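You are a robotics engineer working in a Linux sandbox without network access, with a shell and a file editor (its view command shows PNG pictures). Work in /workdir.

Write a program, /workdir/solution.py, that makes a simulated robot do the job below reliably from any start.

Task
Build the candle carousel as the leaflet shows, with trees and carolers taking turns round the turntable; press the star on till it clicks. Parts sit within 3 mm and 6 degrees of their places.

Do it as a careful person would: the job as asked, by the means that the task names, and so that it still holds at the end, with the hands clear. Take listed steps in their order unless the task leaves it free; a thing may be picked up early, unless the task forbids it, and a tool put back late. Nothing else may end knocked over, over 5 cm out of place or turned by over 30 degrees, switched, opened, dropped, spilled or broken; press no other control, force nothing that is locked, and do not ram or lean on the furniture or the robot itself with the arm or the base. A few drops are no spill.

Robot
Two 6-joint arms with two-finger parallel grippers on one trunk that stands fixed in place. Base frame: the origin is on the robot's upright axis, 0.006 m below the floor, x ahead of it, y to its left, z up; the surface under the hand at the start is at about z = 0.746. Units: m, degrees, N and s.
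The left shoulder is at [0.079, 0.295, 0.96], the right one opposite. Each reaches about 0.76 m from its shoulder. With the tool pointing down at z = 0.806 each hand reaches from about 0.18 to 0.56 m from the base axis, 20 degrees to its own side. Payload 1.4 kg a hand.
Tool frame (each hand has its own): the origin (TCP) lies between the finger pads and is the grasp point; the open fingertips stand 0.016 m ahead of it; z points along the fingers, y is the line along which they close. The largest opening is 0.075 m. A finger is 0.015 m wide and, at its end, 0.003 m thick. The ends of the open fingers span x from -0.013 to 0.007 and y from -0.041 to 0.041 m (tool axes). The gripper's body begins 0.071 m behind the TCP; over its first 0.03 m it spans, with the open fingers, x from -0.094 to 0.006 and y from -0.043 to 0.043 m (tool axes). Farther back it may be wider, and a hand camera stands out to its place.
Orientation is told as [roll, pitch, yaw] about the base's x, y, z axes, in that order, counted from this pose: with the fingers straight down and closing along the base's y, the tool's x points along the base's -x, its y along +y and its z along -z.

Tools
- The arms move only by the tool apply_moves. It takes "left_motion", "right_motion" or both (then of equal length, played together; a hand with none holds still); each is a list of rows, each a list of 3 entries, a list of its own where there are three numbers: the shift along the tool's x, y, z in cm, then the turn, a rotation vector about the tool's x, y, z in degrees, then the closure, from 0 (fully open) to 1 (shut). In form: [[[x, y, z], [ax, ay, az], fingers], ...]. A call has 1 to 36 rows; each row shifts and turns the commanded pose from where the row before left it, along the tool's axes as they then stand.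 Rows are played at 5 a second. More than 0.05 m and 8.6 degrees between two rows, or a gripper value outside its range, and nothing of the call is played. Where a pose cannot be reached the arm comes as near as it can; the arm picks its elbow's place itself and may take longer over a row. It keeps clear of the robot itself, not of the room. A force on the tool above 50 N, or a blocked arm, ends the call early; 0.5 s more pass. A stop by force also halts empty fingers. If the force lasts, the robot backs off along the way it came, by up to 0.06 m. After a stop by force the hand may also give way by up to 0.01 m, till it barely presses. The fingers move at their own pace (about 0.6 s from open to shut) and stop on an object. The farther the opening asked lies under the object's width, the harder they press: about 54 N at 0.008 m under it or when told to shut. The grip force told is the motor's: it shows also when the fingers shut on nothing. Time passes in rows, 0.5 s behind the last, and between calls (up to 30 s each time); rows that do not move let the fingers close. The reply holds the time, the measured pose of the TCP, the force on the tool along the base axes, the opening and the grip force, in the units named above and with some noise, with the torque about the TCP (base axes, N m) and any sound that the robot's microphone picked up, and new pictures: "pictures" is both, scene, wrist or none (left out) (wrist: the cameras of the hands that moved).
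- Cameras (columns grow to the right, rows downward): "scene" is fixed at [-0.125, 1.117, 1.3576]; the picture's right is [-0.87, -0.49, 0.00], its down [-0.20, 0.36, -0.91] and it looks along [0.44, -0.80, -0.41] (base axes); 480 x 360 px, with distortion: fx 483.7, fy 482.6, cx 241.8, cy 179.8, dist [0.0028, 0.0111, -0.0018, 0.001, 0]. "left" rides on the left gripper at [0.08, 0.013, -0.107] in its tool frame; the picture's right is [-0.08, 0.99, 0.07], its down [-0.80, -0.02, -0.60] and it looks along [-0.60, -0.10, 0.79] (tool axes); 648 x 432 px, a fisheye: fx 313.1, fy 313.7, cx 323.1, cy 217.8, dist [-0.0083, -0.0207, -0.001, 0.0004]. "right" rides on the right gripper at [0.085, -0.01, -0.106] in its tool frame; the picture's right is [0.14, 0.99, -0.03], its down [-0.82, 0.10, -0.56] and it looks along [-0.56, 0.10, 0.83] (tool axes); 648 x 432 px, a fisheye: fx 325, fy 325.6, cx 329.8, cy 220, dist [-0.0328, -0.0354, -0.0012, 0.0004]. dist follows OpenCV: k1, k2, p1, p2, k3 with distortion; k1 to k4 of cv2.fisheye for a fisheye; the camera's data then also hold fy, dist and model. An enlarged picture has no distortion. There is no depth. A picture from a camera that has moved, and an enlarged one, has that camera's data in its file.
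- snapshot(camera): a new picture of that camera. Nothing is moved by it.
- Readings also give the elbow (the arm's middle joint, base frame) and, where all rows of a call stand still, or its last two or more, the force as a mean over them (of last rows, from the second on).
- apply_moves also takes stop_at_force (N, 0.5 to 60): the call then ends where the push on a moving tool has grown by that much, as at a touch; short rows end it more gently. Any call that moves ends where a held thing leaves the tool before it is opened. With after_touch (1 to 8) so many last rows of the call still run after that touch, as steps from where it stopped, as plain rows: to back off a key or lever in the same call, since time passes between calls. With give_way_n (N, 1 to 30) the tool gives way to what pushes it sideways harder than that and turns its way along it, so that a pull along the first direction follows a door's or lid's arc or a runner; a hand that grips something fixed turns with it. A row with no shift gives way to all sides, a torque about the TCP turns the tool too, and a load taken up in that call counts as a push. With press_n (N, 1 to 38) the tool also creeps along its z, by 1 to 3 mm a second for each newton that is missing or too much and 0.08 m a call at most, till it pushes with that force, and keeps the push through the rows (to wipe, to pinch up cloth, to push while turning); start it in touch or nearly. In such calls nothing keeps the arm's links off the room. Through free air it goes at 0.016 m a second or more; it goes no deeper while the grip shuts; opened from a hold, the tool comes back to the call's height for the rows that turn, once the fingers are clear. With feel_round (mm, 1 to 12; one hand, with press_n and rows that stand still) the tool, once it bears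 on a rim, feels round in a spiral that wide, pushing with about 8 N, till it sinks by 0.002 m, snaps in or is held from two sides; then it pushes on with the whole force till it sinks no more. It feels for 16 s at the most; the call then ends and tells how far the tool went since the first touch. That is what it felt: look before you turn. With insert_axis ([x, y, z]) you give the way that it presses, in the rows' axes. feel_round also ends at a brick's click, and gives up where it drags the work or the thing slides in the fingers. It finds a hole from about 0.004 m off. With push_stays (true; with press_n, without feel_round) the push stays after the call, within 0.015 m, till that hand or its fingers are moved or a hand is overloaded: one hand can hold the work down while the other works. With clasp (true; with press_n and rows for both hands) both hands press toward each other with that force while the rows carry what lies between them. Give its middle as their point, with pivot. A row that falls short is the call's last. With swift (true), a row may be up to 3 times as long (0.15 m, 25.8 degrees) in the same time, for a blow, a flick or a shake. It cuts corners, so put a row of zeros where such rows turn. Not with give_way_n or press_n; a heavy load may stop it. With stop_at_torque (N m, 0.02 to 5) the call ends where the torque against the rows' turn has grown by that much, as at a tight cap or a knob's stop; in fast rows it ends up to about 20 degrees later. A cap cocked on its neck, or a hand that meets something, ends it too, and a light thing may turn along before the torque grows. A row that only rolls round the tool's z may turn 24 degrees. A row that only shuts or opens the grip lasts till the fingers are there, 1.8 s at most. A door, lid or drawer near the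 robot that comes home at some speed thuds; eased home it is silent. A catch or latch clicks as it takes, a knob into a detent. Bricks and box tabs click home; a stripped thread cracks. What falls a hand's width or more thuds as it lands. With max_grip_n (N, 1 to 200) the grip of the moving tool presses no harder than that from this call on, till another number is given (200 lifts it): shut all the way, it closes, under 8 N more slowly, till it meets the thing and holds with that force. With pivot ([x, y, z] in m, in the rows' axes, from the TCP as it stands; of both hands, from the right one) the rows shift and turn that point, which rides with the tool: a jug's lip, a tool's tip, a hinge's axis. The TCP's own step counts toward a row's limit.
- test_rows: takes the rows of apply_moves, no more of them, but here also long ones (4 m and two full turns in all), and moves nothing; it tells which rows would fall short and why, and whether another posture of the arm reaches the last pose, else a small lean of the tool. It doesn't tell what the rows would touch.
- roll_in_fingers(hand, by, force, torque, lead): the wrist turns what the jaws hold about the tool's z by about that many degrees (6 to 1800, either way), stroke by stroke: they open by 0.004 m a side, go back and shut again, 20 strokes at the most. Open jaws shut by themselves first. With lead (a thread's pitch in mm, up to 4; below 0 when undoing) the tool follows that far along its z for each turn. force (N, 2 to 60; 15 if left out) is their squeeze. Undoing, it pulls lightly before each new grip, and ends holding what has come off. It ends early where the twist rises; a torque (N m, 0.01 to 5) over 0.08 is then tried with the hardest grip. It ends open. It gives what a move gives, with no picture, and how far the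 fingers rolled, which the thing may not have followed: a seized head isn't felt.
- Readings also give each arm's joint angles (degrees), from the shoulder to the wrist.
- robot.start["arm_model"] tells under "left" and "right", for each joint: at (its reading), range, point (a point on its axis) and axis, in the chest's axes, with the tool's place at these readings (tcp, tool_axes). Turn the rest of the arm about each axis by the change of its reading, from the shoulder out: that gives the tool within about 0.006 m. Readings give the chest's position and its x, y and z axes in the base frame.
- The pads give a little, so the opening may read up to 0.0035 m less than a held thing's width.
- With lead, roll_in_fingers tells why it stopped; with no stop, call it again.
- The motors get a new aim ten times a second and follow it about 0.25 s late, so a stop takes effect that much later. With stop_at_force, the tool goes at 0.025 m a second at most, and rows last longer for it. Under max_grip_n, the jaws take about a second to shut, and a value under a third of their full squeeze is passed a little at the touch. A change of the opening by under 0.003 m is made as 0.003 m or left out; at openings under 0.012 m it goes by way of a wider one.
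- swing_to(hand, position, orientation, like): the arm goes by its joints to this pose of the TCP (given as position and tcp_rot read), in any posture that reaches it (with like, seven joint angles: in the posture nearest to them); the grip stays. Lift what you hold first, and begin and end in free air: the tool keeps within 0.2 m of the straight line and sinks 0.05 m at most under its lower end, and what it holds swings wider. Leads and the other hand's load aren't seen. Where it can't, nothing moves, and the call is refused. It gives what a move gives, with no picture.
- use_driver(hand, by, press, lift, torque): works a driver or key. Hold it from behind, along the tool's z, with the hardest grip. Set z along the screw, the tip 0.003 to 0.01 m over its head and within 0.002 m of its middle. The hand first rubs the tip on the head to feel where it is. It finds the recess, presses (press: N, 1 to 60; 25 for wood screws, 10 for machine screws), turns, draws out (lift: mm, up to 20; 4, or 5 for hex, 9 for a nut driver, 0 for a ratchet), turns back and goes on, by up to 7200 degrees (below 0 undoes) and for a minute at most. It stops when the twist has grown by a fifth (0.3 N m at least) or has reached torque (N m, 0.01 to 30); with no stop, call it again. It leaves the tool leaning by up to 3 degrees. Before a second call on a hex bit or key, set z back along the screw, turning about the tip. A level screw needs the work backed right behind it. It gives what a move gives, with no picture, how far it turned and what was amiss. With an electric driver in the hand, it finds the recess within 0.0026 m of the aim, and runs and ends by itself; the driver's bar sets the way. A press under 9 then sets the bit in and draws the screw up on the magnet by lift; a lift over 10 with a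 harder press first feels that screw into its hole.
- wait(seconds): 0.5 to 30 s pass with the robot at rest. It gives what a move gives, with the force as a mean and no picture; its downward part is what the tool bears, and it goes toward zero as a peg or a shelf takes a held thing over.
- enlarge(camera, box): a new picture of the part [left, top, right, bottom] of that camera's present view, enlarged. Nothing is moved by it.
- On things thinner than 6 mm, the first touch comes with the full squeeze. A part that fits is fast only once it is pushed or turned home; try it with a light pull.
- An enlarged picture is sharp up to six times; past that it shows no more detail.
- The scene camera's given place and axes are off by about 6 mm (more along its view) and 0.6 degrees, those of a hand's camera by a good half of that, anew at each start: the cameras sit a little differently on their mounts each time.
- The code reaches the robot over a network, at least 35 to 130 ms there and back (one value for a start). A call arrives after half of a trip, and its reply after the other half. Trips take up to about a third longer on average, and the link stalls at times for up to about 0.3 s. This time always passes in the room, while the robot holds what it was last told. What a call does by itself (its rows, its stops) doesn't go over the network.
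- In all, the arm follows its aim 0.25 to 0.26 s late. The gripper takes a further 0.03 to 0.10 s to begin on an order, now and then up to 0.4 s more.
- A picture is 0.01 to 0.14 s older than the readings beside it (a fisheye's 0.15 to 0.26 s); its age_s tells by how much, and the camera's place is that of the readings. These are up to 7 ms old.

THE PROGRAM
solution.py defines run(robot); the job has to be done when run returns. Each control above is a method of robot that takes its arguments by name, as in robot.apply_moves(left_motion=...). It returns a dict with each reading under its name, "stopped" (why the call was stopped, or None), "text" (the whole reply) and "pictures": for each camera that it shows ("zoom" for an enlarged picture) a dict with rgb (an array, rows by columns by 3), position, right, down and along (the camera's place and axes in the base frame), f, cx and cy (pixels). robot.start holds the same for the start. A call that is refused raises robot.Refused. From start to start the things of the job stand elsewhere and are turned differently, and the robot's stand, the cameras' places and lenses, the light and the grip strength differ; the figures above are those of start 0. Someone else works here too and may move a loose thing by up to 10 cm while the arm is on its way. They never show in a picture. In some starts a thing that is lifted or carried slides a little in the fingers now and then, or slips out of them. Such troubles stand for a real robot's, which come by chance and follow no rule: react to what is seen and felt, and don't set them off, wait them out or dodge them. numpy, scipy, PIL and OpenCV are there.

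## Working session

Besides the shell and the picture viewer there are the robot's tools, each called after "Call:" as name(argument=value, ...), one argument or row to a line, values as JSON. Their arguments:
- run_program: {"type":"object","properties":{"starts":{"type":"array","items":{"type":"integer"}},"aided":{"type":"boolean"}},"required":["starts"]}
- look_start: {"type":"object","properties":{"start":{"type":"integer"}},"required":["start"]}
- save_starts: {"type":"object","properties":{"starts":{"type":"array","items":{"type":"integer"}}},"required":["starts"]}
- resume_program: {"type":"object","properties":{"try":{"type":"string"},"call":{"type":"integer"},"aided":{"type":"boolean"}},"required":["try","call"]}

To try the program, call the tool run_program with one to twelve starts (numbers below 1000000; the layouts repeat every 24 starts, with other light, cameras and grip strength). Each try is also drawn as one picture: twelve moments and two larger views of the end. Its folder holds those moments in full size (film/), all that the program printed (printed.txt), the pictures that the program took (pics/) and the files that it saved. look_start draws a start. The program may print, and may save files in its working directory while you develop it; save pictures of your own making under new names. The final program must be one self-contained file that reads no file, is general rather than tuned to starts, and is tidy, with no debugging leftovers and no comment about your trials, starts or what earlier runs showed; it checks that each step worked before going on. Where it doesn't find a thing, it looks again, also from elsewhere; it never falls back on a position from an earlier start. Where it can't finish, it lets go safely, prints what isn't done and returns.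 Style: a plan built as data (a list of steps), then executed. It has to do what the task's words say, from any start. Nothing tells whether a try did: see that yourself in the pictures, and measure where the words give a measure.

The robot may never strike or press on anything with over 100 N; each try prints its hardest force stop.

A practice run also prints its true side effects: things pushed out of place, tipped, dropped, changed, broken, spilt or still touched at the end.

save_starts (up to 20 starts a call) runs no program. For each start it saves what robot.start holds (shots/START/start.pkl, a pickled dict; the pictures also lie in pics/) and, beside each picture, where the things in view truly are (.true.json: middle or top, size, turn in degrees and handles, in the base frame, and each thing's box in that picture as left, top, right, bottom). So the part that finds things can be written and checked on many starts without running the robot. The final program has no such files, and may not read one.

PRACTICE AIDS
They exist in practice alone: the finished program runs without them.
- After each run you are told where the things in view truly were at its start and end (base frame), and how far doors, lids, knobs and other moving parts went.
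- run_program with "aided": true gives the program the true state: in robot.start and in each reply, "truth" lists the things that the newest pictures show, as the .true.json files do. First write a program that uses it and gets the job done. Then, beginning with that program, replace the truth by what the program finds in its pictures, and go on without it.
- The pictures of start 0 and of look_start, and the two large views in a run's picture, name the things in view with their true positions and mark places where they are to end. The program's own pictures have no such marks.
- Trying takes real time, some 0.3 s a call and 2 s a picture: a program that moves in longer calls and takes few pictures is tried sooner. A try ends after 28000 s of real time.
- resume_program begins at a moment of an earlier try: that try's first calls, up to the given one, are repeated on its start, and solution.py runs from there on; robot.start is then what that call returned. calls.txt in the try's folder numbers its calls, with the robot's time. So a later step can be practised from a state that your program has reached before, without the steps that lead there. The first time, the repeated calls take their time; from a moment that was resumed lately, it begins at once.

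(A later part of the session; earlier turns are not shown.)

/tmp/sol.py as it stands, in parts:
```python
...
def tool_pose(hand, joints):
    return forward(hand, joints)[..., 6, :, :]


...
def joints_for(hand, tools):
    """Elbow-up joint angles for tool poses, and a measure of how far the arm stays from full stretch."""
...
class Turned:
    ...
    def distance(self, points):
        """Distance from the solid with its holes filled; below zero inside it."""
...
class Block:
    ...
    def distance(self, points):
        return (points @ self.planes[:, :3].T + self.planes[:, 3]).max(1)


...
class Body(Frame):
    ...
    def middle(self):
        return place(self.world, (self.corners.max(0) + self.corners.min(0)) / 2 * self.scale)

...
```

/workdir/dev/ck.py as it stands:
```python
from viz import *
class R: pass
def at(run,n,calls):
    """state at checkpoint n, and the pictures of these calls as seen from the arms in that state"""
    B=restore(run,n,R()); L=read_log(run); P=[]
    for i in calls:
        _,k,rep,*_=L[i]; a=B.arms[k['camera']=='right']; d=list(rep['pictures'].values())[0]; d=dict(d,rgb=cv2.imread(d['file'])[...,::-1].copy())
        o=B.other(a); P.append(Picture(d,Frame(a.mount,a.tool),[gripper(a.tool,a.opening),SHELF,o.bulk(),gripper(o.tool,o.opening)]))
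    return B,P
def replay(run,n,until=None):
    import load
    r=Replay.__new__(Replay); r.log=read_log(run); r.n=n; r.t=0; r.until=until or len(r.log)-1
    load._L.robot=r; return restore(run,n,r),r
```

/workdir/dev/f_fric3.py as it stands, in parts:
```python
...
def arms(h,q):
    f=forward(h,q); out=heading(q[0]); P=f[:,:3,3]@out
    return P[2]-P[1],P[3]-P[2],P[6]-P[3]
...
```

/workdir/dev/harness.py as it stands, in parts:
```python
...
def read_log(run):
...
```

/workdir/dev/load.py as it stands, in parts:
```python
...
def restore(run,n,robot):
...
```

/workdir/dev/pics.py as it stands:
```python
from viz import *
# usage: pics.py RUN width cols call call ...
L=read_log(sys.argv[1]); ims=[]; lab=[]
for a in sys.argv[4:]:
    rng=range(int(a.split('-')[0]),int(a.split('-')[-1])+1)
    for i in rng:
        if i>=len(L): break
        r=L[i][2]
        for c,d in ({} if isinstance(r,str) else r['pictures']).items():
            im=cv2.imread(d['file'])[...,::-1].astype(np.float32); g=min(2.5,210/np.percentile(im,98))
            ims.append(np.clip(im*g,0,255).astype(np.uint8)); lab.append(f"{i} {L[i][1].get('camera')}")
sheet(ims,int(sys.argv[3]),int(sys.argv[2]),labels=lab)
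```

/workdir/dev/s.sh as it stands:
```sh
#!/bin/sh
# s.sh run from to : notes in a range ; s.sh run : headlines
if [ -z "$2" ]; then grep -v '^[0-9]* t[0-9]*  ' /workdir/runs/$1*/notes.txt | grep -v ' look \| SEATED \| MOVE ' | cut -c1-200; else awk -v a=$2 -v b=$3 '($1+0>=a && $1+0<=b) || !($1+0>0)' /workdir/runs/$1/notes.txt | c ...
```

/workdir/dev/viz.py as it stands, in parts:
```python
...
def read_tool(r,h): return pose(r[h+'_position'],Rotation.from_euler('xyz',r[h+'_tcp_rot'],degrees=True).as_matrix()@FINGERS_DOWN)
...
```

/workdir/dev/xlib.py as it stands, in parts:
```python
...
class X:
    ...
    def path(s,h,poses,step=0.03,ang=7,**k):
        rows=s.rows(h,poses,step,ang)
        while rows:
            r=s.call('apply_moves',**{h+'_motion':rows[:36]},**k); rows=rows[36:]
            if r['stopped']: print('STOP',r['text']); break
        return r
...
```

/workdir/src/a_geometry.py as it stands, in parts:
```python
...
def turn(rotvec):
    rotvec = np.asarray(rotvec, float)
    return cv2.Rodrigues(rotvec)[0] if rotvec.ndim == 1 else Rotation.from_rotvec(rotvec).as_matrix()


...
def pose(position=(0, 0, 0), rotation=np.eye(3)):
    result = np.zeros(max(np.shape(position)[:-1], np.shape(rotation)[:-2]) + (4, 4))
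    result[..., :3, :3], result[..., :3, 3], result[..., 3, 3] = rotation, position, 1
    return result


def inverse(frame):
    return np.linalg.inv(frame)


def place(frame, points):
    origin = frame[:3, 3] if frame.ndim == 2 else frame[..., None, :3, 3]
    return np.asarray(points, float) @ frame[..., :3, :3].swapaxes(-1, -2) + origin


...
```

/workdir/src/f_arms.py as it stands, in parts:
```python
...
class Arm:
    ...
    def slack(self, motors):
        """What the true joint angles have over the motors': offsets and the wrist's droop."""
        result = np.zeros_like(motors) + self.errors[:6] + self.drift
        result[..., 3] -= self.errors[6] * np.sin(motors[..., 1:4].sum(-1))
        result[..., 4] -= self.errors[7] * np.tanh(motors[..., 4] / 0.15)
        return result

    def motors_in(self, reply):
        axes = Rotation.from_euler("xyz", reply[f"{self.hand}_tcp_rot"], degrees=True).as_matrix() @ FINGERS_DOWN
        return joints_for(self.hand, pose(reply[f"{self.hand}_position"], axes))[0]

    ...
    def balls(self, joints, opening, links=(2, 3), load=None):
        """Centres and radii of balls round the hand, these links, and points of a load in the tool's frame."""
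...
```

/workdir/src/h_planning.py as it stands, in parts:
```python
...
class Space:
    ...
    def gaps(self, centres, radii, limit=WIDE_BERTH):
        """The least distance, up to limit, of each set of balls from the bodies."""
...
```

View /workdir/runs/020_start3/film.png

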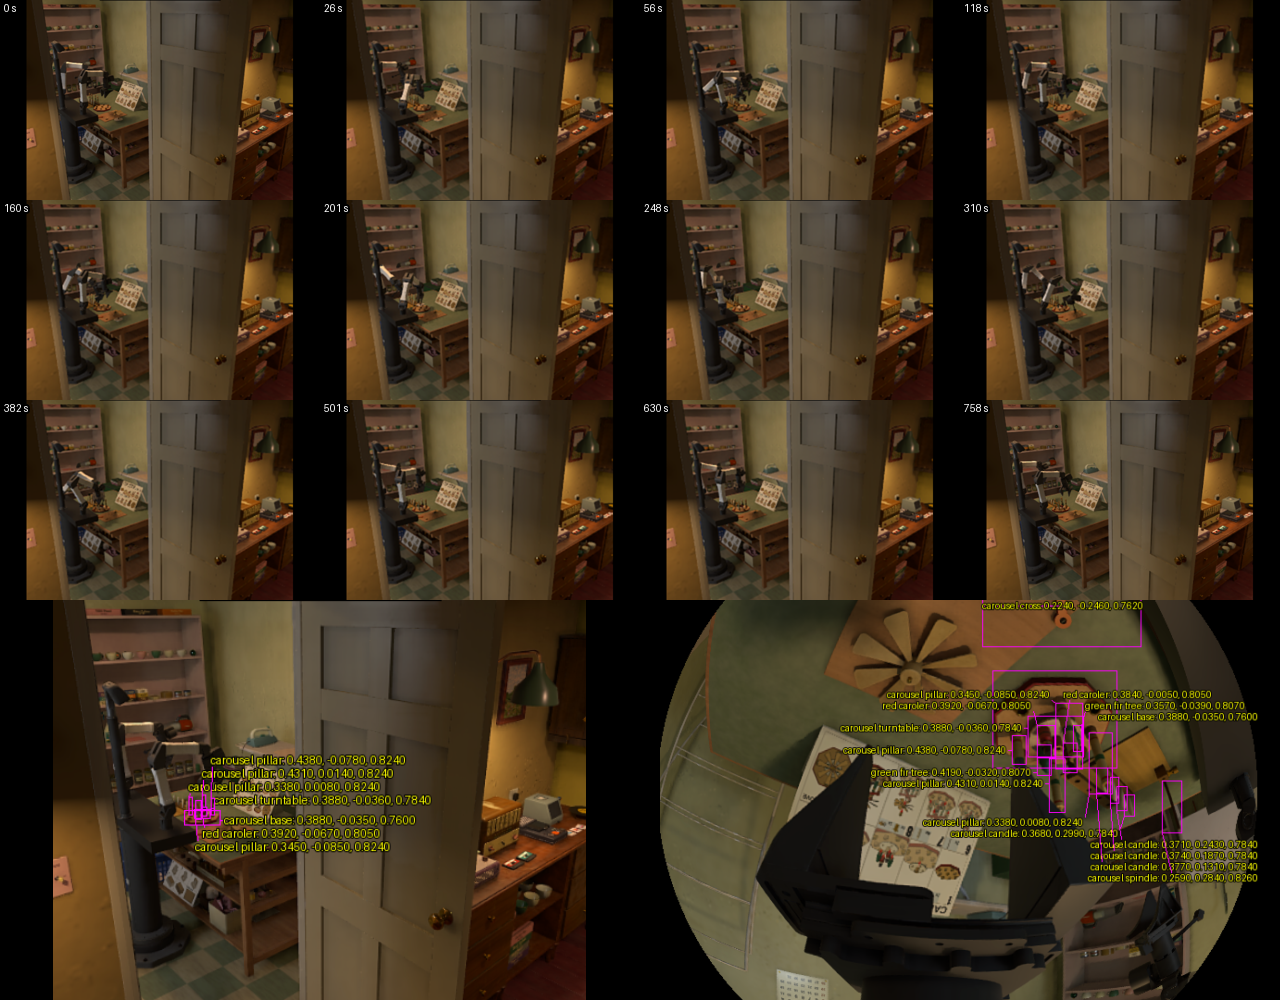

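```bash
cd /workdir/dev; cat > t3.py <<'X'
from ck import *
import os
B=restore('020_start3',296,R())
def gap(a,r):
    m=a.motors_in(r); c,rad=a.balls(m,r[a.hand+'_opening']); d=SHELF.distance(c,np.ones(len(c)))-rad; k=d.argmin()
    return d[k]/MM, place(inverse(tool_pose(a.hand,m)),c[k])/MM, c[k]/MM
L=read_log('020_start3')
for i in (298,301,304,305,308,312,313): print(i,*gap(B.arms[0],L[i][2]))
out=[]
for d in sorted(glob.glob('/workdir/runs/019*')+glob.glob('/workdir/runs/020*')):
    L=read_log(os.path.basename(d))
    for i,(n,k,r,*_) in enumerate(L):
        for a in B.arms:
            if a.hand+'_motion' in k:
                g=gap(a,r)
                if g[0]<32 and not('start3' in d and i>296): out.append((g[0],d[-8:],i,g[1],g[2]))
for o in sorted(out,key=lambda o:o[0])[:14]: print(*o)
X
python t3.py; cd ..; dev/s.sh 020_start4 | head -8;  grep -B6 -m1 'TROUBLE' runs/020_start4/notes.txt | cut -c1-150; grep MOVE runs/020_start4/notes.txt
```

```text
298 0.617581294511317 [  0.84 -46.98 -33.  ] [ 168.71 -182.32  865.42]
301 7.951002976128989 [ -0.72 -37.53 -46.  ] [ 178.26 -180.61  875.56]
304 4.241166576438298 [-13.35 -37.53 -46.  ] [ 174.55 -200.25  873.06]
305 0.2784747362975914 [ -2.31 -40.38 -62.  ] [ 172.86 -184.13  873.02]
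308 -0.12152526370242007 [ -2.31 -40.38 -62.  ] [ 172.46 -184.33  872.32]
312 0.5858895095780091 [ -2.31 -40.38 -62.  ] [ 171.   -185.05  875.17]
313 22.856257365197635 [ -0.72 -20.03 -46.  ] [ 193.17 -174.53  889.33]
4.25382897908513 0_start5 99 [  94.16    7.68 -119.04] [190.25 318.36 879.12]
6.47213728635337 0_start5 100 [  94.16    7.68 -119.04] [192.47 317.05 879.97]
7.387508462839583 0_start5 101 [  94.16    7.68 -119.04] [193.39 315.52 866.41]
7.447761522335113 0_start5 102 [  94.16    7.68 -119.04] [193.45 316.01 866.72]
7.494156996647512 _start18 150 [  94.16    7.68 -119.04] [193.49 373.63 852.42]
8.2431350557601 0_start3 177 [  94.16    7.68 -119.04] [194.24 258.48 890.08]
9.249851257169924 0_start3 178 [  94.16    7.68 -119.04] [195.25 258.27 890.22]
9.361857214075588 9_start0 409 [  94.16    7.68 -119.04] [193.02  64.15 897.36]
9.461857214075577 9_start0 412 [  94.16    7.68 -119.04] [193.02  64.15 897.46]
9.71356519037203 0_start4 136 [ -44.    0. -135.] [205.71 124.07 905.41]
9.71436858383888 _start20 292 [-76.28 -41.88 -62.  ] [ 182.3  -216.15  856.37]
10.734900155633282 0_start2 115 [  0.84  46.98 -33.  ] [178.82 130.34 877.48]
11.359138696496972 _start20 104 [  45.    0. -115.] [181.93 448.07 886.36]
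11.955564718212266 0_start3 154 [  94.16    7.68 -119.04] [127.23 227.97 899.96]
43 t72 stock 6 ((candle 0.79)) 0
43 t72 BASE [573.6 -98.6 727.9] [-166.8 33.4 0.0]
61 t117 BASE at [1.1 -0.0 0.0 0.0 0.0 0.0]
138 t231 TROUBLE put carolers and trees on the pegs in turns : there is no room to grip the tree
147 t247 INSPECT ((turntable 0.72 False) (caroler 0.68 False) (tree 0.58 False))
163 t278 stock 8 () 0
163 t278 BASE [408.5 -66.3 727.9] [0.0 0.0 0.0]
167 t288 TROUBLE put carolers and trees on the pegs in turns : there is no room to grip the tree
130 t216  home 0.00 [-0.0 -0.3 -0.4 0.5 -0.5 0.3]
134 t220   build 2 0.80 ([-1.5 0.5 0.4 -0.1 0.2 0.1] [0.0 -0.1 0.0 0.0 0.0 0.0])
134 t220 SEATED tree [0.6 -0.0 0.1 0.1 -0.7 -0.0] 0.58 at [1.5 -32.7 36.6]
134 t220 MOVE tree [-0.0 -32.1 18.0] right 12.65 tilt 64.00
137 t231   near ((tre 0.30 0.85))
138 t231 look tree tool [-3.5 3.7 -2.8 -0.5 -0.0 -0.0] part [-0.3 0.9 2.2 -0.5 -0.1 3.6] 0.79
138 t231 TROUBLE put carolers and trees on the pegs in turns : there is no room to grip the tree
43 t72 MOVE base right 1.20 tilt 24.00
61 t117 MOVE turntable [0.0 0.0 18.6] right 1.00 tilt 0.00
84 t150 MOVE caroler [-32.1 0.0 18.0] left 1.60 tilt 24.00
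108 t181 MOVE tree [0.0 32.1 18.0] left 1.89 tilt 16.00
134 t220 MOVE tree [-0.0 -32.1 18.0] right 12.65 tilt 64.00
163 t278 MOVE tree [-0.0 -32.1 18.0] right 12.05 tilt 64.00
191 t332 MOVE tree [-0.0 -32.1 18.0] right 11.94 tilt 64.00
219 t385 MOVE tree [-0.0 -32.1 18.0] right 12.23 tilt 64.00
247 t442 MOVE tree [-0.0 -32.1 18.0] right 12.01 tilt 64.00
```

```bash
cd /workdir; dev/s.sh 020_start5 476 560 | grep -v 'build\|INSPECT' | cut -c1-130; cd dev; python pics.py 020_start5 400 4 479-520
```

```text
476 t677 SEATED fan [-0.3 -0.2 -0.2 0.4 0.2 -0.8] 0.72 at [1.2 -2.1 176.2]
476 t677 MOVE star [0.0 0.0 33.0] left 2.70 tilt 16.00
478 t680   near ()
479 t680 look star tool [-0.3 0.6 -0.8 -0.1 -0.2 -0.2] part [0.5 -0.0 -0.1 0.2 0.5 -2.7] 0.63
480 t682  approach [0.5 -0.5 0.4 -0.1 -0.0 -0.1] [0.5 -0.5 0.4 -0.1 -0.0 -0.1] room 10.68
481 t683  approach [0.7 -0.5 0.5 -0.2 -0.2 -0.0] [0.7 -0.5 0.5 -0.2 -0.2 -0.0] room 10.68
482 t685  approach [0.2 -0.2 -0.0 -0.2 -0.4 -0.0] [0.2 -0.2 -0.0 -0.2 -0.4 -0.0] room 10.68
483 t686  closed 26.60 of 24.59
490 t698   load (0.51) [0.2 1.3 -3.5 -2.6 -1.6 -0.7]
491 t700  bring [-0.5 0.3 -1.4 0.0 0.1 -0.0] [-0.5 0.3 -1.4 0.0 0.1 -0.0] [-0.4 -0.5 0.8]
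493 t700   load (0.54) [0.1 -0.0 0.1 0.2 0.1 0.6]
493 t700  lined up [0.1 1.3 -1.3 0.1 0.1 0.8]
496 t703   load (0.53) [-0.1 -0.1 0.0 0.1 0.0 -0.1]
496 t703  home 0.00 [-0.0 -0.1 0.1 0.6 0.4 -0.3]
500 t708 SEATED star [-0.2 0.1 0.1 -0.2 0.3 -0.5] 0.53 at [1.7 -0.4 210.1]
500 t708 PRESS right 3.28 lever 52.02
503 t713   near ()
504 t713 look star tool [-0.8 0.4 -0.3 -0.7 -0.3 0.2] part [-0.3 2.1 -1.6 -0.5 0.6 -0.6] 0.87
505 t715  approach [1.1 0.3 0.8 0.2 0.0 -0.1] [1.1 0.3 0.8 0.2 0.0 -0.1] room 7.39
506 t717  approach [0.2 -0.2 -0.8 0.0 0.1 -0.0] [0.2 -0.2 -0.8 0.0 0.1 -0.0] room 7.39
507 t718  approach [-0.4 -0.4 -0.5 -0.0 0.0 -0.1] [-0.4 -0.4 -0.5 -0.0 0.0 -0.1] room 7.39
508 t720  pinched 15.10 [42.6 37.6 -31.2 -22.2 14.6 39.7]
513 t724 SEATED star [0.1 0.4 -0.2 1.5 0.8 -0.1] 0.59 at [1.7 -1.0 209.5]
513 t724 TROUBLE press the star on till it clicks : the star did not click
535 t758 stock 6 () 0
535 t758 BASE [392.1 27.4 730.8] [0.0 0.0 0.0]
535 t758 PRESS right 3.28 lever 52.02
537 t762   near ()
538 t762 look star tool [1.6 1.9 -1.1 -0.7 -0.2 0.0] part [-0.1 0.8 -1.3 -1.4 -0.8 -0.5] 0.90
539 t763  approach [0.3 0.1 1.3 0.1 -0.2 -0.1] [0.3 0.1 1.3 0.1 -0.2 -0.1] room 7.63
540 t765  approach [-0.4 -0.2 0.7 0.1 0.0 0.1] [-0.4 -0.2 0.7 0.1 0.0 0.1] room 7.63
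542 t767  approach [1.5 -0.6 1.7 0.2 -0.2 -0.0] [-0.8 -0.5 -0.6 -0.2 0.3 0.0] room 7.63
543 t768  pinched 15.40 [42.5 37.0 -29.5 -23.9 14.4 40.3]
548 t772 SEATED star [0.4 1.7 -2.6 -1.2 0.5 0.3] 0.74 at [3.3 0.0 206.8]
548 t772 TROUBLE press the star on till it clicks : the star did not click
```

View /tmp/m.png

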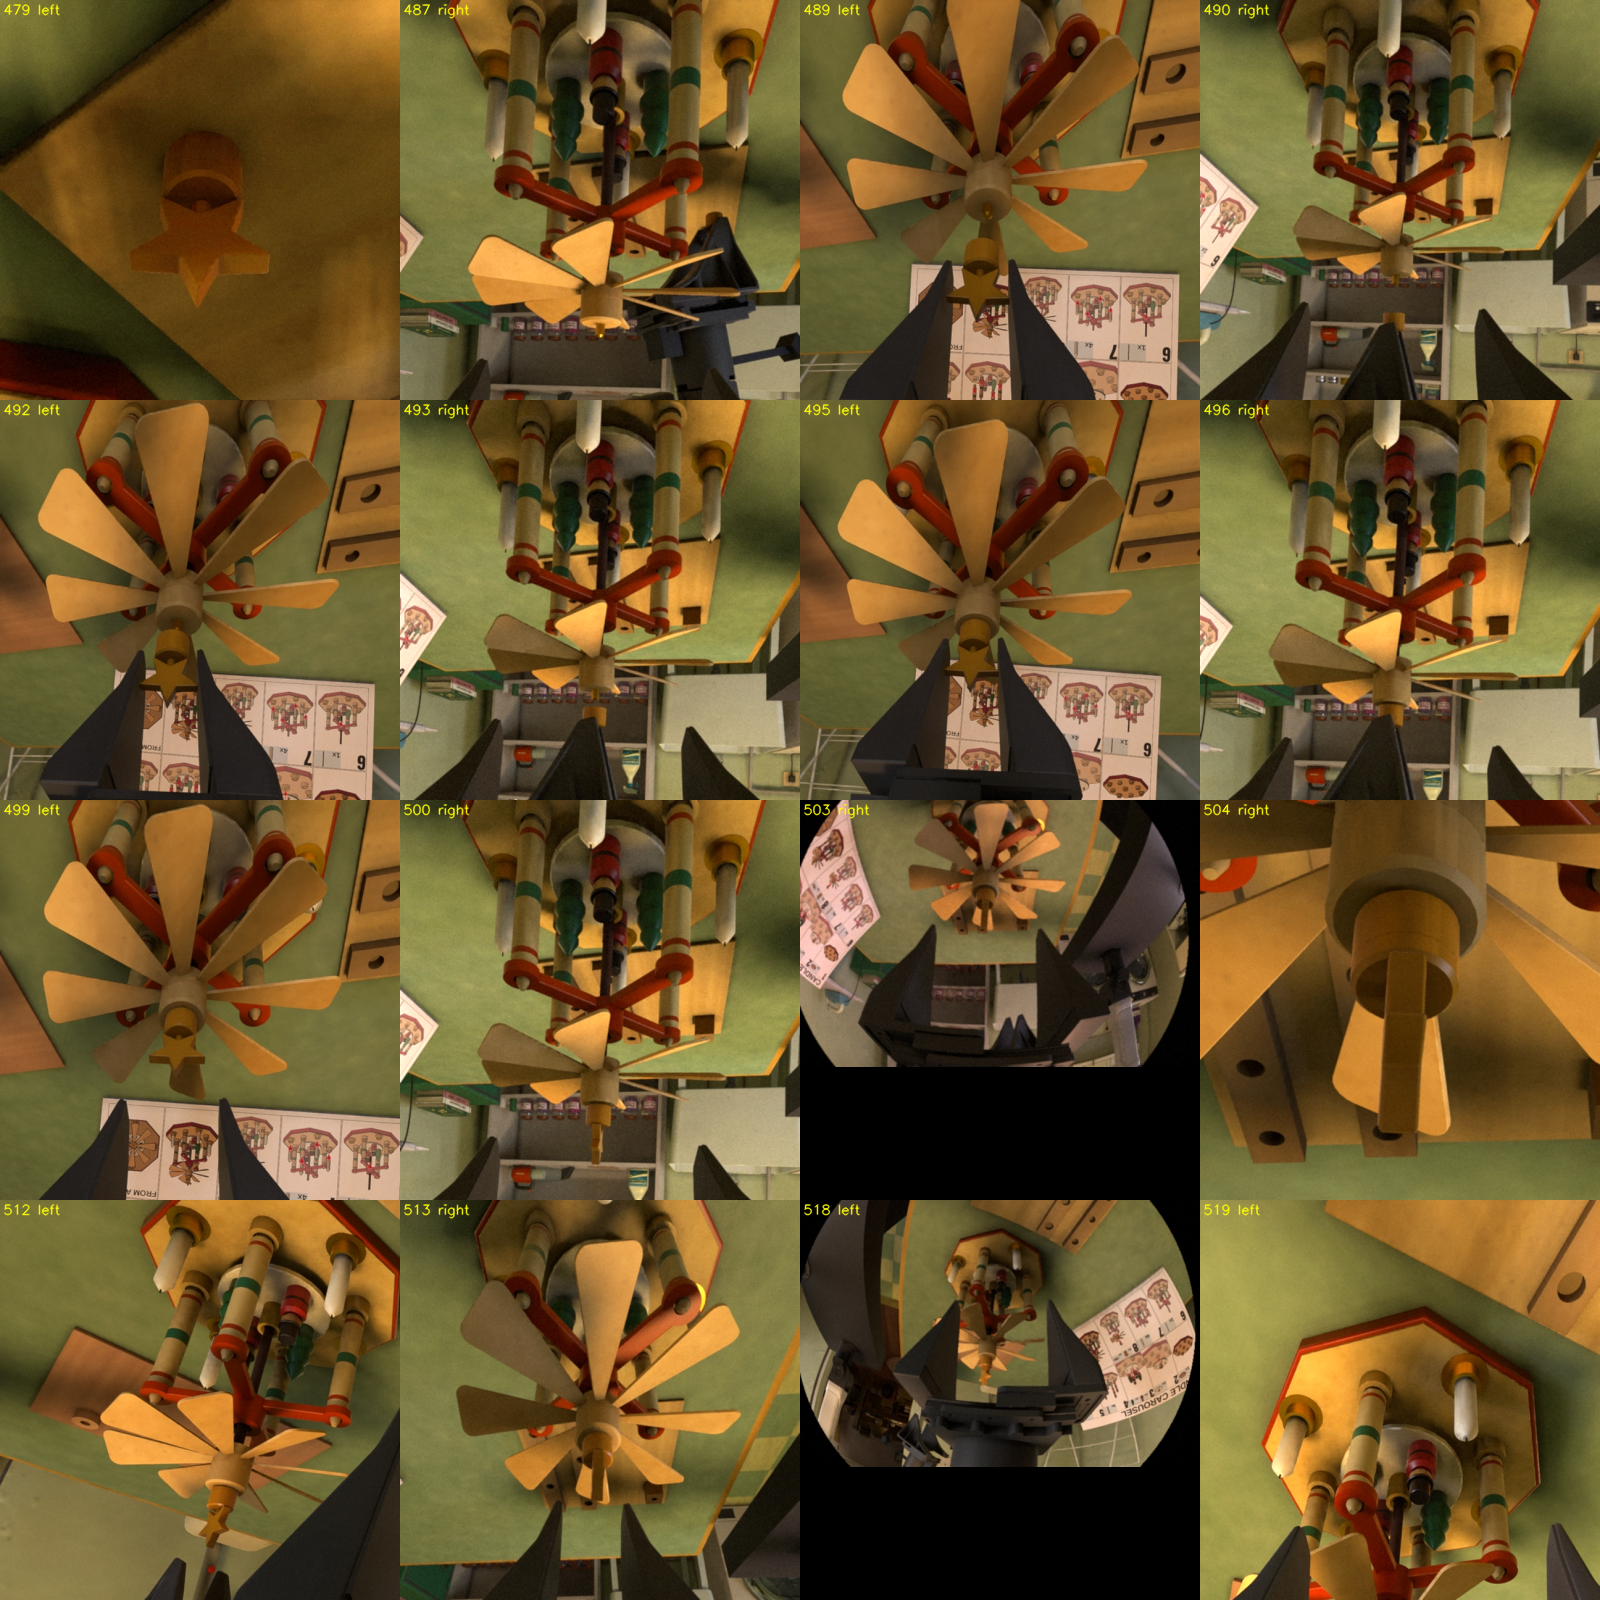

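```bash
cd /workdir; dev/s.sh 020_start18 | head -14 | cut -c1-170; grep MOVE runs/020_start18/notes.txt;  grep -B3 -m1 TROUBLE runs/020_start18/notes.txt | cut -c1-200; dev/s.sh 020_start20 | head -8; grep 'MOVE\|STAGE' runs/020_start20/notes.txt
```

```text
44 t67 stock 6 ((pillar 0.75) (spindle 0.80) (caroler 0.78) (caroler 0.73)) 2
48 t102 stock 8 ((caroler 0.76) (turntable 0.55)) 1
50 t120 stock 9 ((turntable 0.59)) 1
52 t141 stock 10 ((turntable 0.64)) 0
52 t141 BASE [540.2 -75.1 744.5] [-155.6 37.5 0.0]
70 t191 BASE at [-4.9 -7.3 0.0 0.0 0.0 -3.3]
177 t331 TROUBLE put carolers and trees on the pegs in turns : the pillar has been moved
186 t346 INSPECT ((turntable 0.73 False) (tree 0.59 False) (caroler 0.64 False) (caroler 0.67 False))
202 t375 stock 8 () 1
204 t380 stock 9 () 1
206 t387 stock 10 () 1
208 t397 stock 11 () 1
210 t404 stock 12 () 1
212 t414 stock 13 () 1
52 t141 MOVE base right 1.14 tilt 24.00
70 t191 MOVE turntable [0.0 0.0 18.6] right 0.92 tilt 16.00
97 t226 MOVE tree [-0.0 -32.1 18.0] left 1.30 tilt 16.00
126 t260 MOVE caroler [-32.1 0.0 18.0] left 2.51 tilt 32.00
149 t290 MOVE caroler [32.1 0.0 18.0] left 3.16 tilt 48.00
175 t326 MOVE tree [0.0 32.1 18.0] left 1.60 tilt 16.00
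175 t326 SEATED caroler [0.1 -0.5 -0.2 -0.5 -0.4 -0.0] 0.68 at [1.4 32.0 36.3]
175 t326 MOVE tree [0.0 32.1 18.0] left 1.60 tilt 16.00
177 t331   near ((pil 0.09 0.10))
177 t331 TROUBLE put carolers and trees on the pegs in turns : the pillar has been moved
41 t76 stock 6 ((candle 0.69)) 1
43 t104 stock 7 ((candle 0.76)) 0
43 t104 BASE [404.7 72.6 737.6] [0.0 0.0 0.0]
476 t667 TROUBLE put the star on the fan : no hand can take the star to its place
486 t684 INSPECT ((turntable 0.70 False) (caroler 0.59 False) (tree 0.42 False) (tree 0.40 False) (caroler 0.57 False) (pillar 0.76 False) (pillar 0.73 False) (pillar 0.80 False) (pillar 0.76 False) (
503 t712 stock 8 () 0
503 t712 BASE [406.0 71.1 737.6] [0.0 0.0 0.0]
503 t712 TROUBLE put the star on the fan : no hand can take the star to its place
43 t104 MOVE turntable [0.0 0.0 18.6] right 1.10 tilt 16.00
74 t139 MOVE caroler [32.1 0.0 18.0] left 1.55 tilt 8.00
98 t169 MOVE tree [-0.0 -32.1 18.0] left 1.36 tilt 8.00
126 t209 MOVE tree [0.0 32.1 18.0] left 8.47 tilt 64.00
154 t251 MOVE caroler [-32.1 0.0 18.0] left 3.50 tilt 56.00
183 t291 MOVE pillar [48.1 -48.1 18.2] left 0.76 tilt 24.00
208 t321 MOVE pillar [48.1 48.1 18.2] left 0.74 tilt 24.00
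238 t351 MOVE pillar [-48.1 -48.1 18.2] left 0.74 tilt 24.00
261 t378 MOVE pillar [-48.1 48.1 18.2] left 0.75 tilt 16.00
284 t405 MOVE cross [0.0 0.0 132.8] left 1.20 tilt 16.00
309 t440 MOVE spindle [0.0 0.0 36.9] left 1.42 tilt 32.00
340 t480 MOVE candle [85.0 0.0 18.8] left 2.06 tilt 24.00
367 t513 MOVE candle [-0.0 -85.0 18.8] right 1.11 tilt 48.00
403 t561 MOVE candle [0.0 85.0 18.8] left 1.09 tilt 16.00
428 t598 MOVE candle [-85.0 0.0 18.8] left 1.13 tilt 16.00
452 t632 MOVE fan [0.0 0.0 140.0] right 0.91 tilt 32.00
```

```bash
cd /workdir/dev; python pics.py 020_start18 530 3 151-153 177 187-214; dev/s.sh 2>/dev/null; ./s.sh 020_start18 52 70 | cut -c1-140
```

```text
52 t141 stock 10 ((turntable 0.64)) 0
52 t141 BASE [540.2 -75.1 744.5] [-155.6 37.5 0.0]
52 t141 MOVE base right 1.14 tilt 24.00
54 t165   near ()
55 t165 look base tool [1.2 -0.7 -1.7 -0.2 -0.1 0.3] part [-0.7 -0.2 -0.4 -0.2 0.0 0.4] 0.81
56 t167  approach [-0.5 -0.9 -0.9 -0.2 0.1 0.1] [-0.5 -0.9 -0.9 -0.2 0.1 0.1] room 40.00
57 t169  approach [-0.5 0.6 -0.3 0.2 0.2 0.1] [-0.5 0.6 -0.3 0.2 0.2 0.1] room 40.00
58 t170  approach [0.5 -0.7 0.0 -0.1 -0.1 0.2] [0.5 -0.7 0.0 -0.1 -0.1 0.2] room 40.00
59 t172  closed 26.00 of 26.39
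61 t174  bring [2.0 0.5 9.5 0.0 -0.3 0.0] [1.9 0.5 9.3 0.0 -0.3 0.0] [0.4 1.1 -6.1]
62 t179  bring [6.1 4.4 7.6 0.9 -1.3 -0.1] [6.1 4.4 7.6 0.9 -1.3 -0.1] [1.9 0.7 -7.2]
63 t180  bring [6.2 5.0 -5.3 1.0 -1.2 -0.1] [6.2 5.0 -5.3 1.0 -1.2 -0.1] [-2.1 -2.0 3.1]
70 t191 BASE at [-4.9 -7.3 0.0 0.0 0.0 -3.3]
70 t191 MOVE turntable [0.0 0.0 18.6] right 0.92 tilt 16.00
```

View /tmp/m.png

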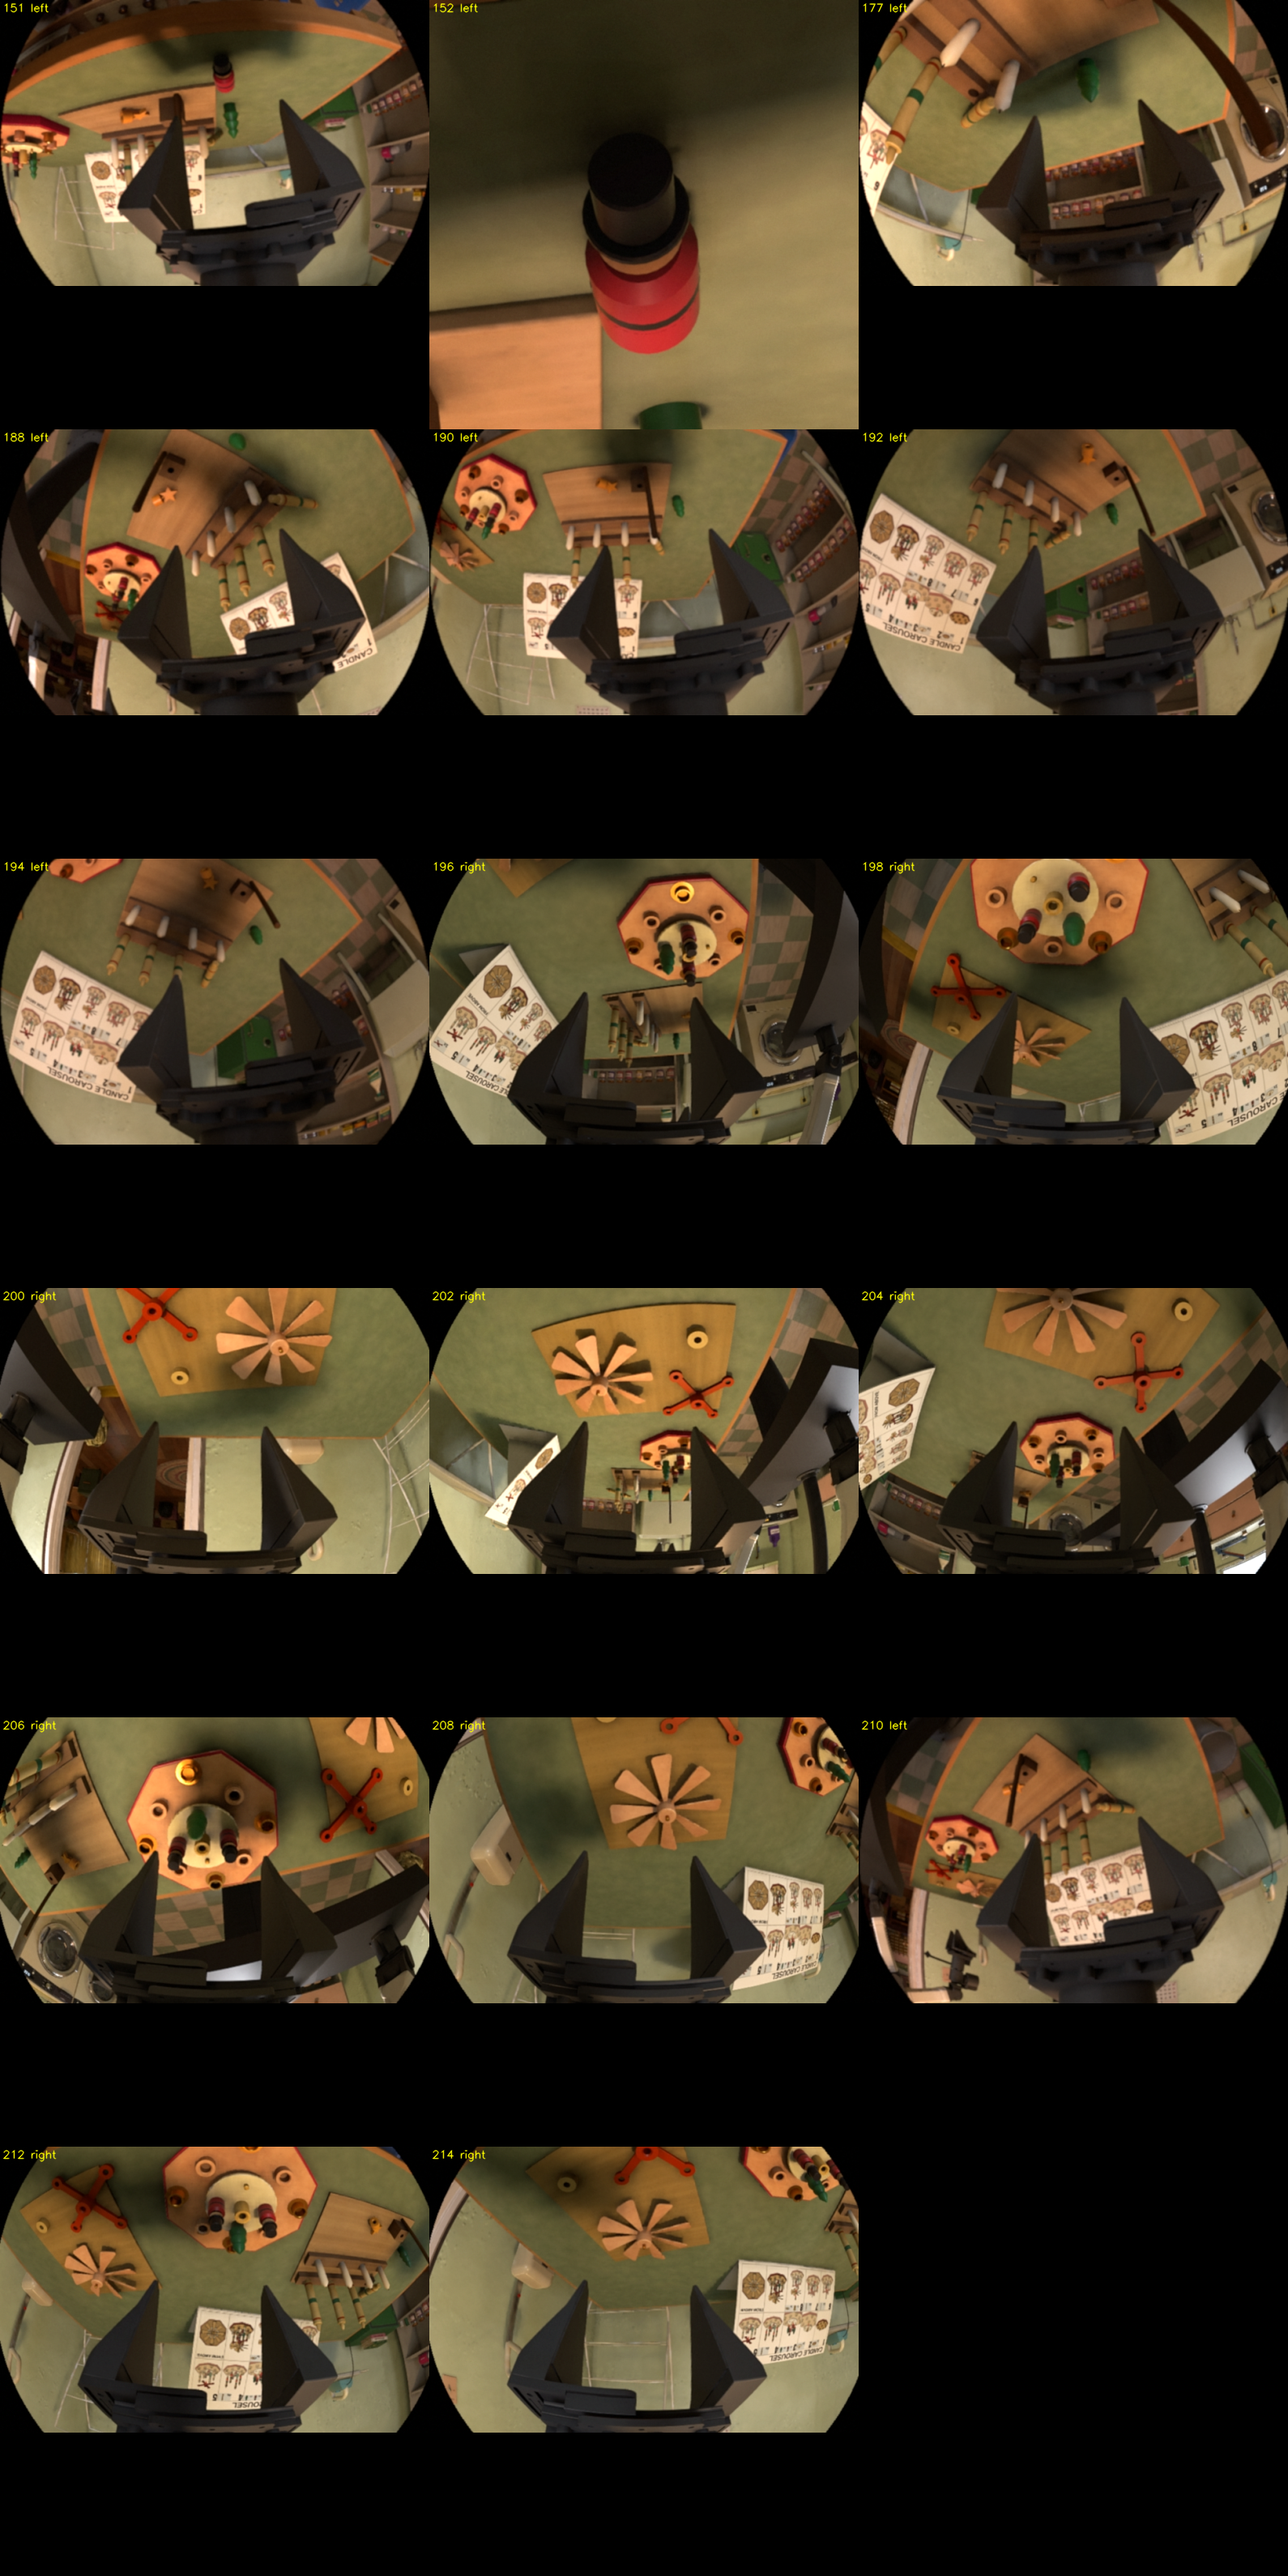

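```bash
cd /workdir/dev; cat > gaps.py <<'X'
from ck import *
# gaps.py run ck last : least gaps along the commanded rows
run,n,last=sys.argv[1],int(sys.argv[2]),int(sys.argv[3]); B=restore(run,n,R()); L=read_log(run)
prev=[l[2] for l in L[:n+1] if isinstance(l[2],dict) and 'left_position' in l[2]][-1]
for i in range(n+1,last+1):
    _,k,r,*_=L[i]
    for a in B.arms:
        if a.hand+'_motion' in k:
            T=read_tool(r,a.hand); Ts=[T]
            for row in k[a.hand+'_motion'][::-1]:
                for _ in range(4): T=T@inverse(pose(np.array(row[0])/400,turn(np.array(row[1])*DEG/4))); Ts.append(T)
            m=joints_for(a.hand,np.array(Ts[::-1]))[0]; j=m+a.slack(m); c,rad=a.balls(j,max(r[a.hand+'_opening'],prev[a.hand+'_opening'])); out=[]
            for t in B.things:
                d=(t.distance(c.reshape(-1,3),np.ones(c.size//3)).reshape(c.shape[:2])-rad); s,b=np.unravel_index(d.argmin(),d.shape)
                if d.min()<.022: out.append(f"{t.kind.name}{np.round(t.middle[:2],2)} {d.min()/MM:.0f}mm row{s//4} ball{np.round(place(inverse(tool_pose(a.hand,j[s])),c[s,b])/MM)}")
            print(i,a.hand[0],len(k[a.hand+'_motion']),r[a.hand+'_contact_force'],'; '.join(out))
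    if isinstance(r,dict) and 'left_position' in r: prev=r
X
python gaps.py 020_start18 126 151; ./s.sh 020_start18 126 138 130;  python pics.py 020_start18 648 2 127-130 99-100
```

```text
127 l 16 [-1.3, -0.9, -0.6] tree[0.52 0.33] 21mm row15 ball[  5. -36.  13.]
130 l 5 [-0.6, -0.1, 0.5] tree[0.52 0.33] 14mm row3 ball[  4. -37.   2.]
131 l 6 [-0.8, -1.1, 1.5] rack[0.52 0.19] 7mm row5 ball[ -6. -18.  13.]; pillar[0.6  0.27] 13mm row5 ball[-76. -31. -62.]; candle[0.57 0.27] 14mm row5 ball[-42. -25. -33.]; tree[0.52 0.33] 10mm row4 ball[  1. -25. -33.]; caroler[0.58 0.32] 1mm row5 ball[-6. 18. 13.]
132 l 4 [-1.5, 0.2, -0.1] rack[0.52 0.19] 2mm row3 ball[-10. -18.   8.]; pillar[0.6  0.27] 4mm row3 ball[-84. -11. -80.]; candle[0.57 0.27] 4mm row3 ball[-42. -25. -33.]; tree[0.52 0.33] 9mm row1 ball[ -1. -29. -46.]; caroler[0.58 0.32] 1mm row1 ball[-6. 18. 14.]
133 l 3 [-0.7, 0.6, 0.7] rack[0.52 0.19] 1mm row0 ball[ -6. -18.  14.]; pillar[0.6  0.27] 1mm row0 ball[-84. -11. -80.]; candle[0.57 0.27] 4mm row0 ball[-42. -25. -33.]; tree[0.52 0.33] 9mm row1 ball[ -1. -29. -46.]; caroler[0.58 0.32] 2mm row0 ball[ 5. 18. 14.]
134 l 6 [1.1, 0.3, -0.8] rack[0.52 0.19] 2mm row0 ball[-10. -12.   8.]; pillar[0.6  0.27] 2mm row0 ball[-84. -11. -80.]; candle[0.57 0.27] 7mm row0 ball[-51. -23. -46.]; tree[0.52 0.33] 5mm row0 ball[ -2. -25. -62.]; caroler[0.58 0.32] -6mm row0 ball[-3. 12.  8.]
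135 r 5 [0.5, -0.9, -1.4] 
137 l 27 [-0.4, 0.2, 0.2] pillar[0.6  0.27] 12mm row0 ball[-51. -23. -46.]; caroler[0.58 0.32] 2mm row0 ball[  5. -12.  13.]; turntable[ 0.38 -0.04] 21mm row26 ball[ 5. 12. 13.]
140 l 4 [-0.5, -0.5, 0.0] tree[ 0.41 -0.05] 20mm row3 ball[  1.  19. -33.]; turntable[ 0.38 -0.04] 13mm row3 ball[ 4. 13.  2.]
143 l 6 [0.4, 0.8, 1.7] base[ 0.38 -0.04] 20mm row5 ball[ 5. 12. 14.]; tree[ 0.41 -0.05] 15mm row4 ball[  2.  17. -22.]; turntable[ 0.38 -0.04] 5mm row5 ball[ 5. 12. 14.]
146 l 3 [-0.1, 0.2, 0.0] base[ 0.38 -0.04] 14mm row0 ball[ 5. 18. 13.]; tree[ 0.41 -0.05] 9mm row0 ball[  1.  25. -33.]; turntable[ 0.38 -0.04] -0mm row0 ball[  5. -18.  13.]
147 l 7 [0.2, -0.3, -0.8] base[ 0.38 -0.04] 18mm row0 ball[ 5. 18. 13.]; tree[ 0.41 -0.05] 9mm row0 ball[  1.  25. -33.]; turntable[ 0.38 -0.04] 2mm row0 ball[  5. -18.  13.]
150 l 17 [-0.2, 0.1, 1.1] 
126 t260   build 2 0.79 ([-0.4 -0.4 0.2 0.3 0.2 -0.1] [0.1 -0.0 0.0 0.0 0.0 0.0])
126 t260 SEATED tree [0.8 -0.3 0.1 -0.3 -1.2 0.0] 0.59 at [33.0 -0.6 36.5]
126 t260 MOVE caroler [-32.1 0.0 18.0] left 2.51 tilt 32.00
128 t264   near ()
129 t264 look caroler tool [1.0 -0.2 1.0 -0.2 0.1 -0.0] part [-1.2 1.5 1.4 0.2 1.3 0.0] 0.88
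130 t267  approach [-0.6 -0.1 -0.7 -0.0 0.1 -0.0] [-0.6 -0.1 -0.7 -0.0 0.1 -0.0] room 4.69
131 t268  approach [0.4 0.0 0.7 0.0 -0.1 -0.0] [0.4 0.0 0.7 0.0 -0.1 -0.0] room 4.69
132 t270  approach [0.7 0.1 -0.3 0.0 -0.1 0.1] [0.7 0.1 -0.3 0.0 -0.1 0.1] room 4.69
133 t271  closed 20.50 of 21.66
136 t275   build 1 0.80 ([0.0 0.0 0.0 0.0 0.0 0.0] [-3.2 -0.8 -5.6 -0.3 -0.6 0.1])
```

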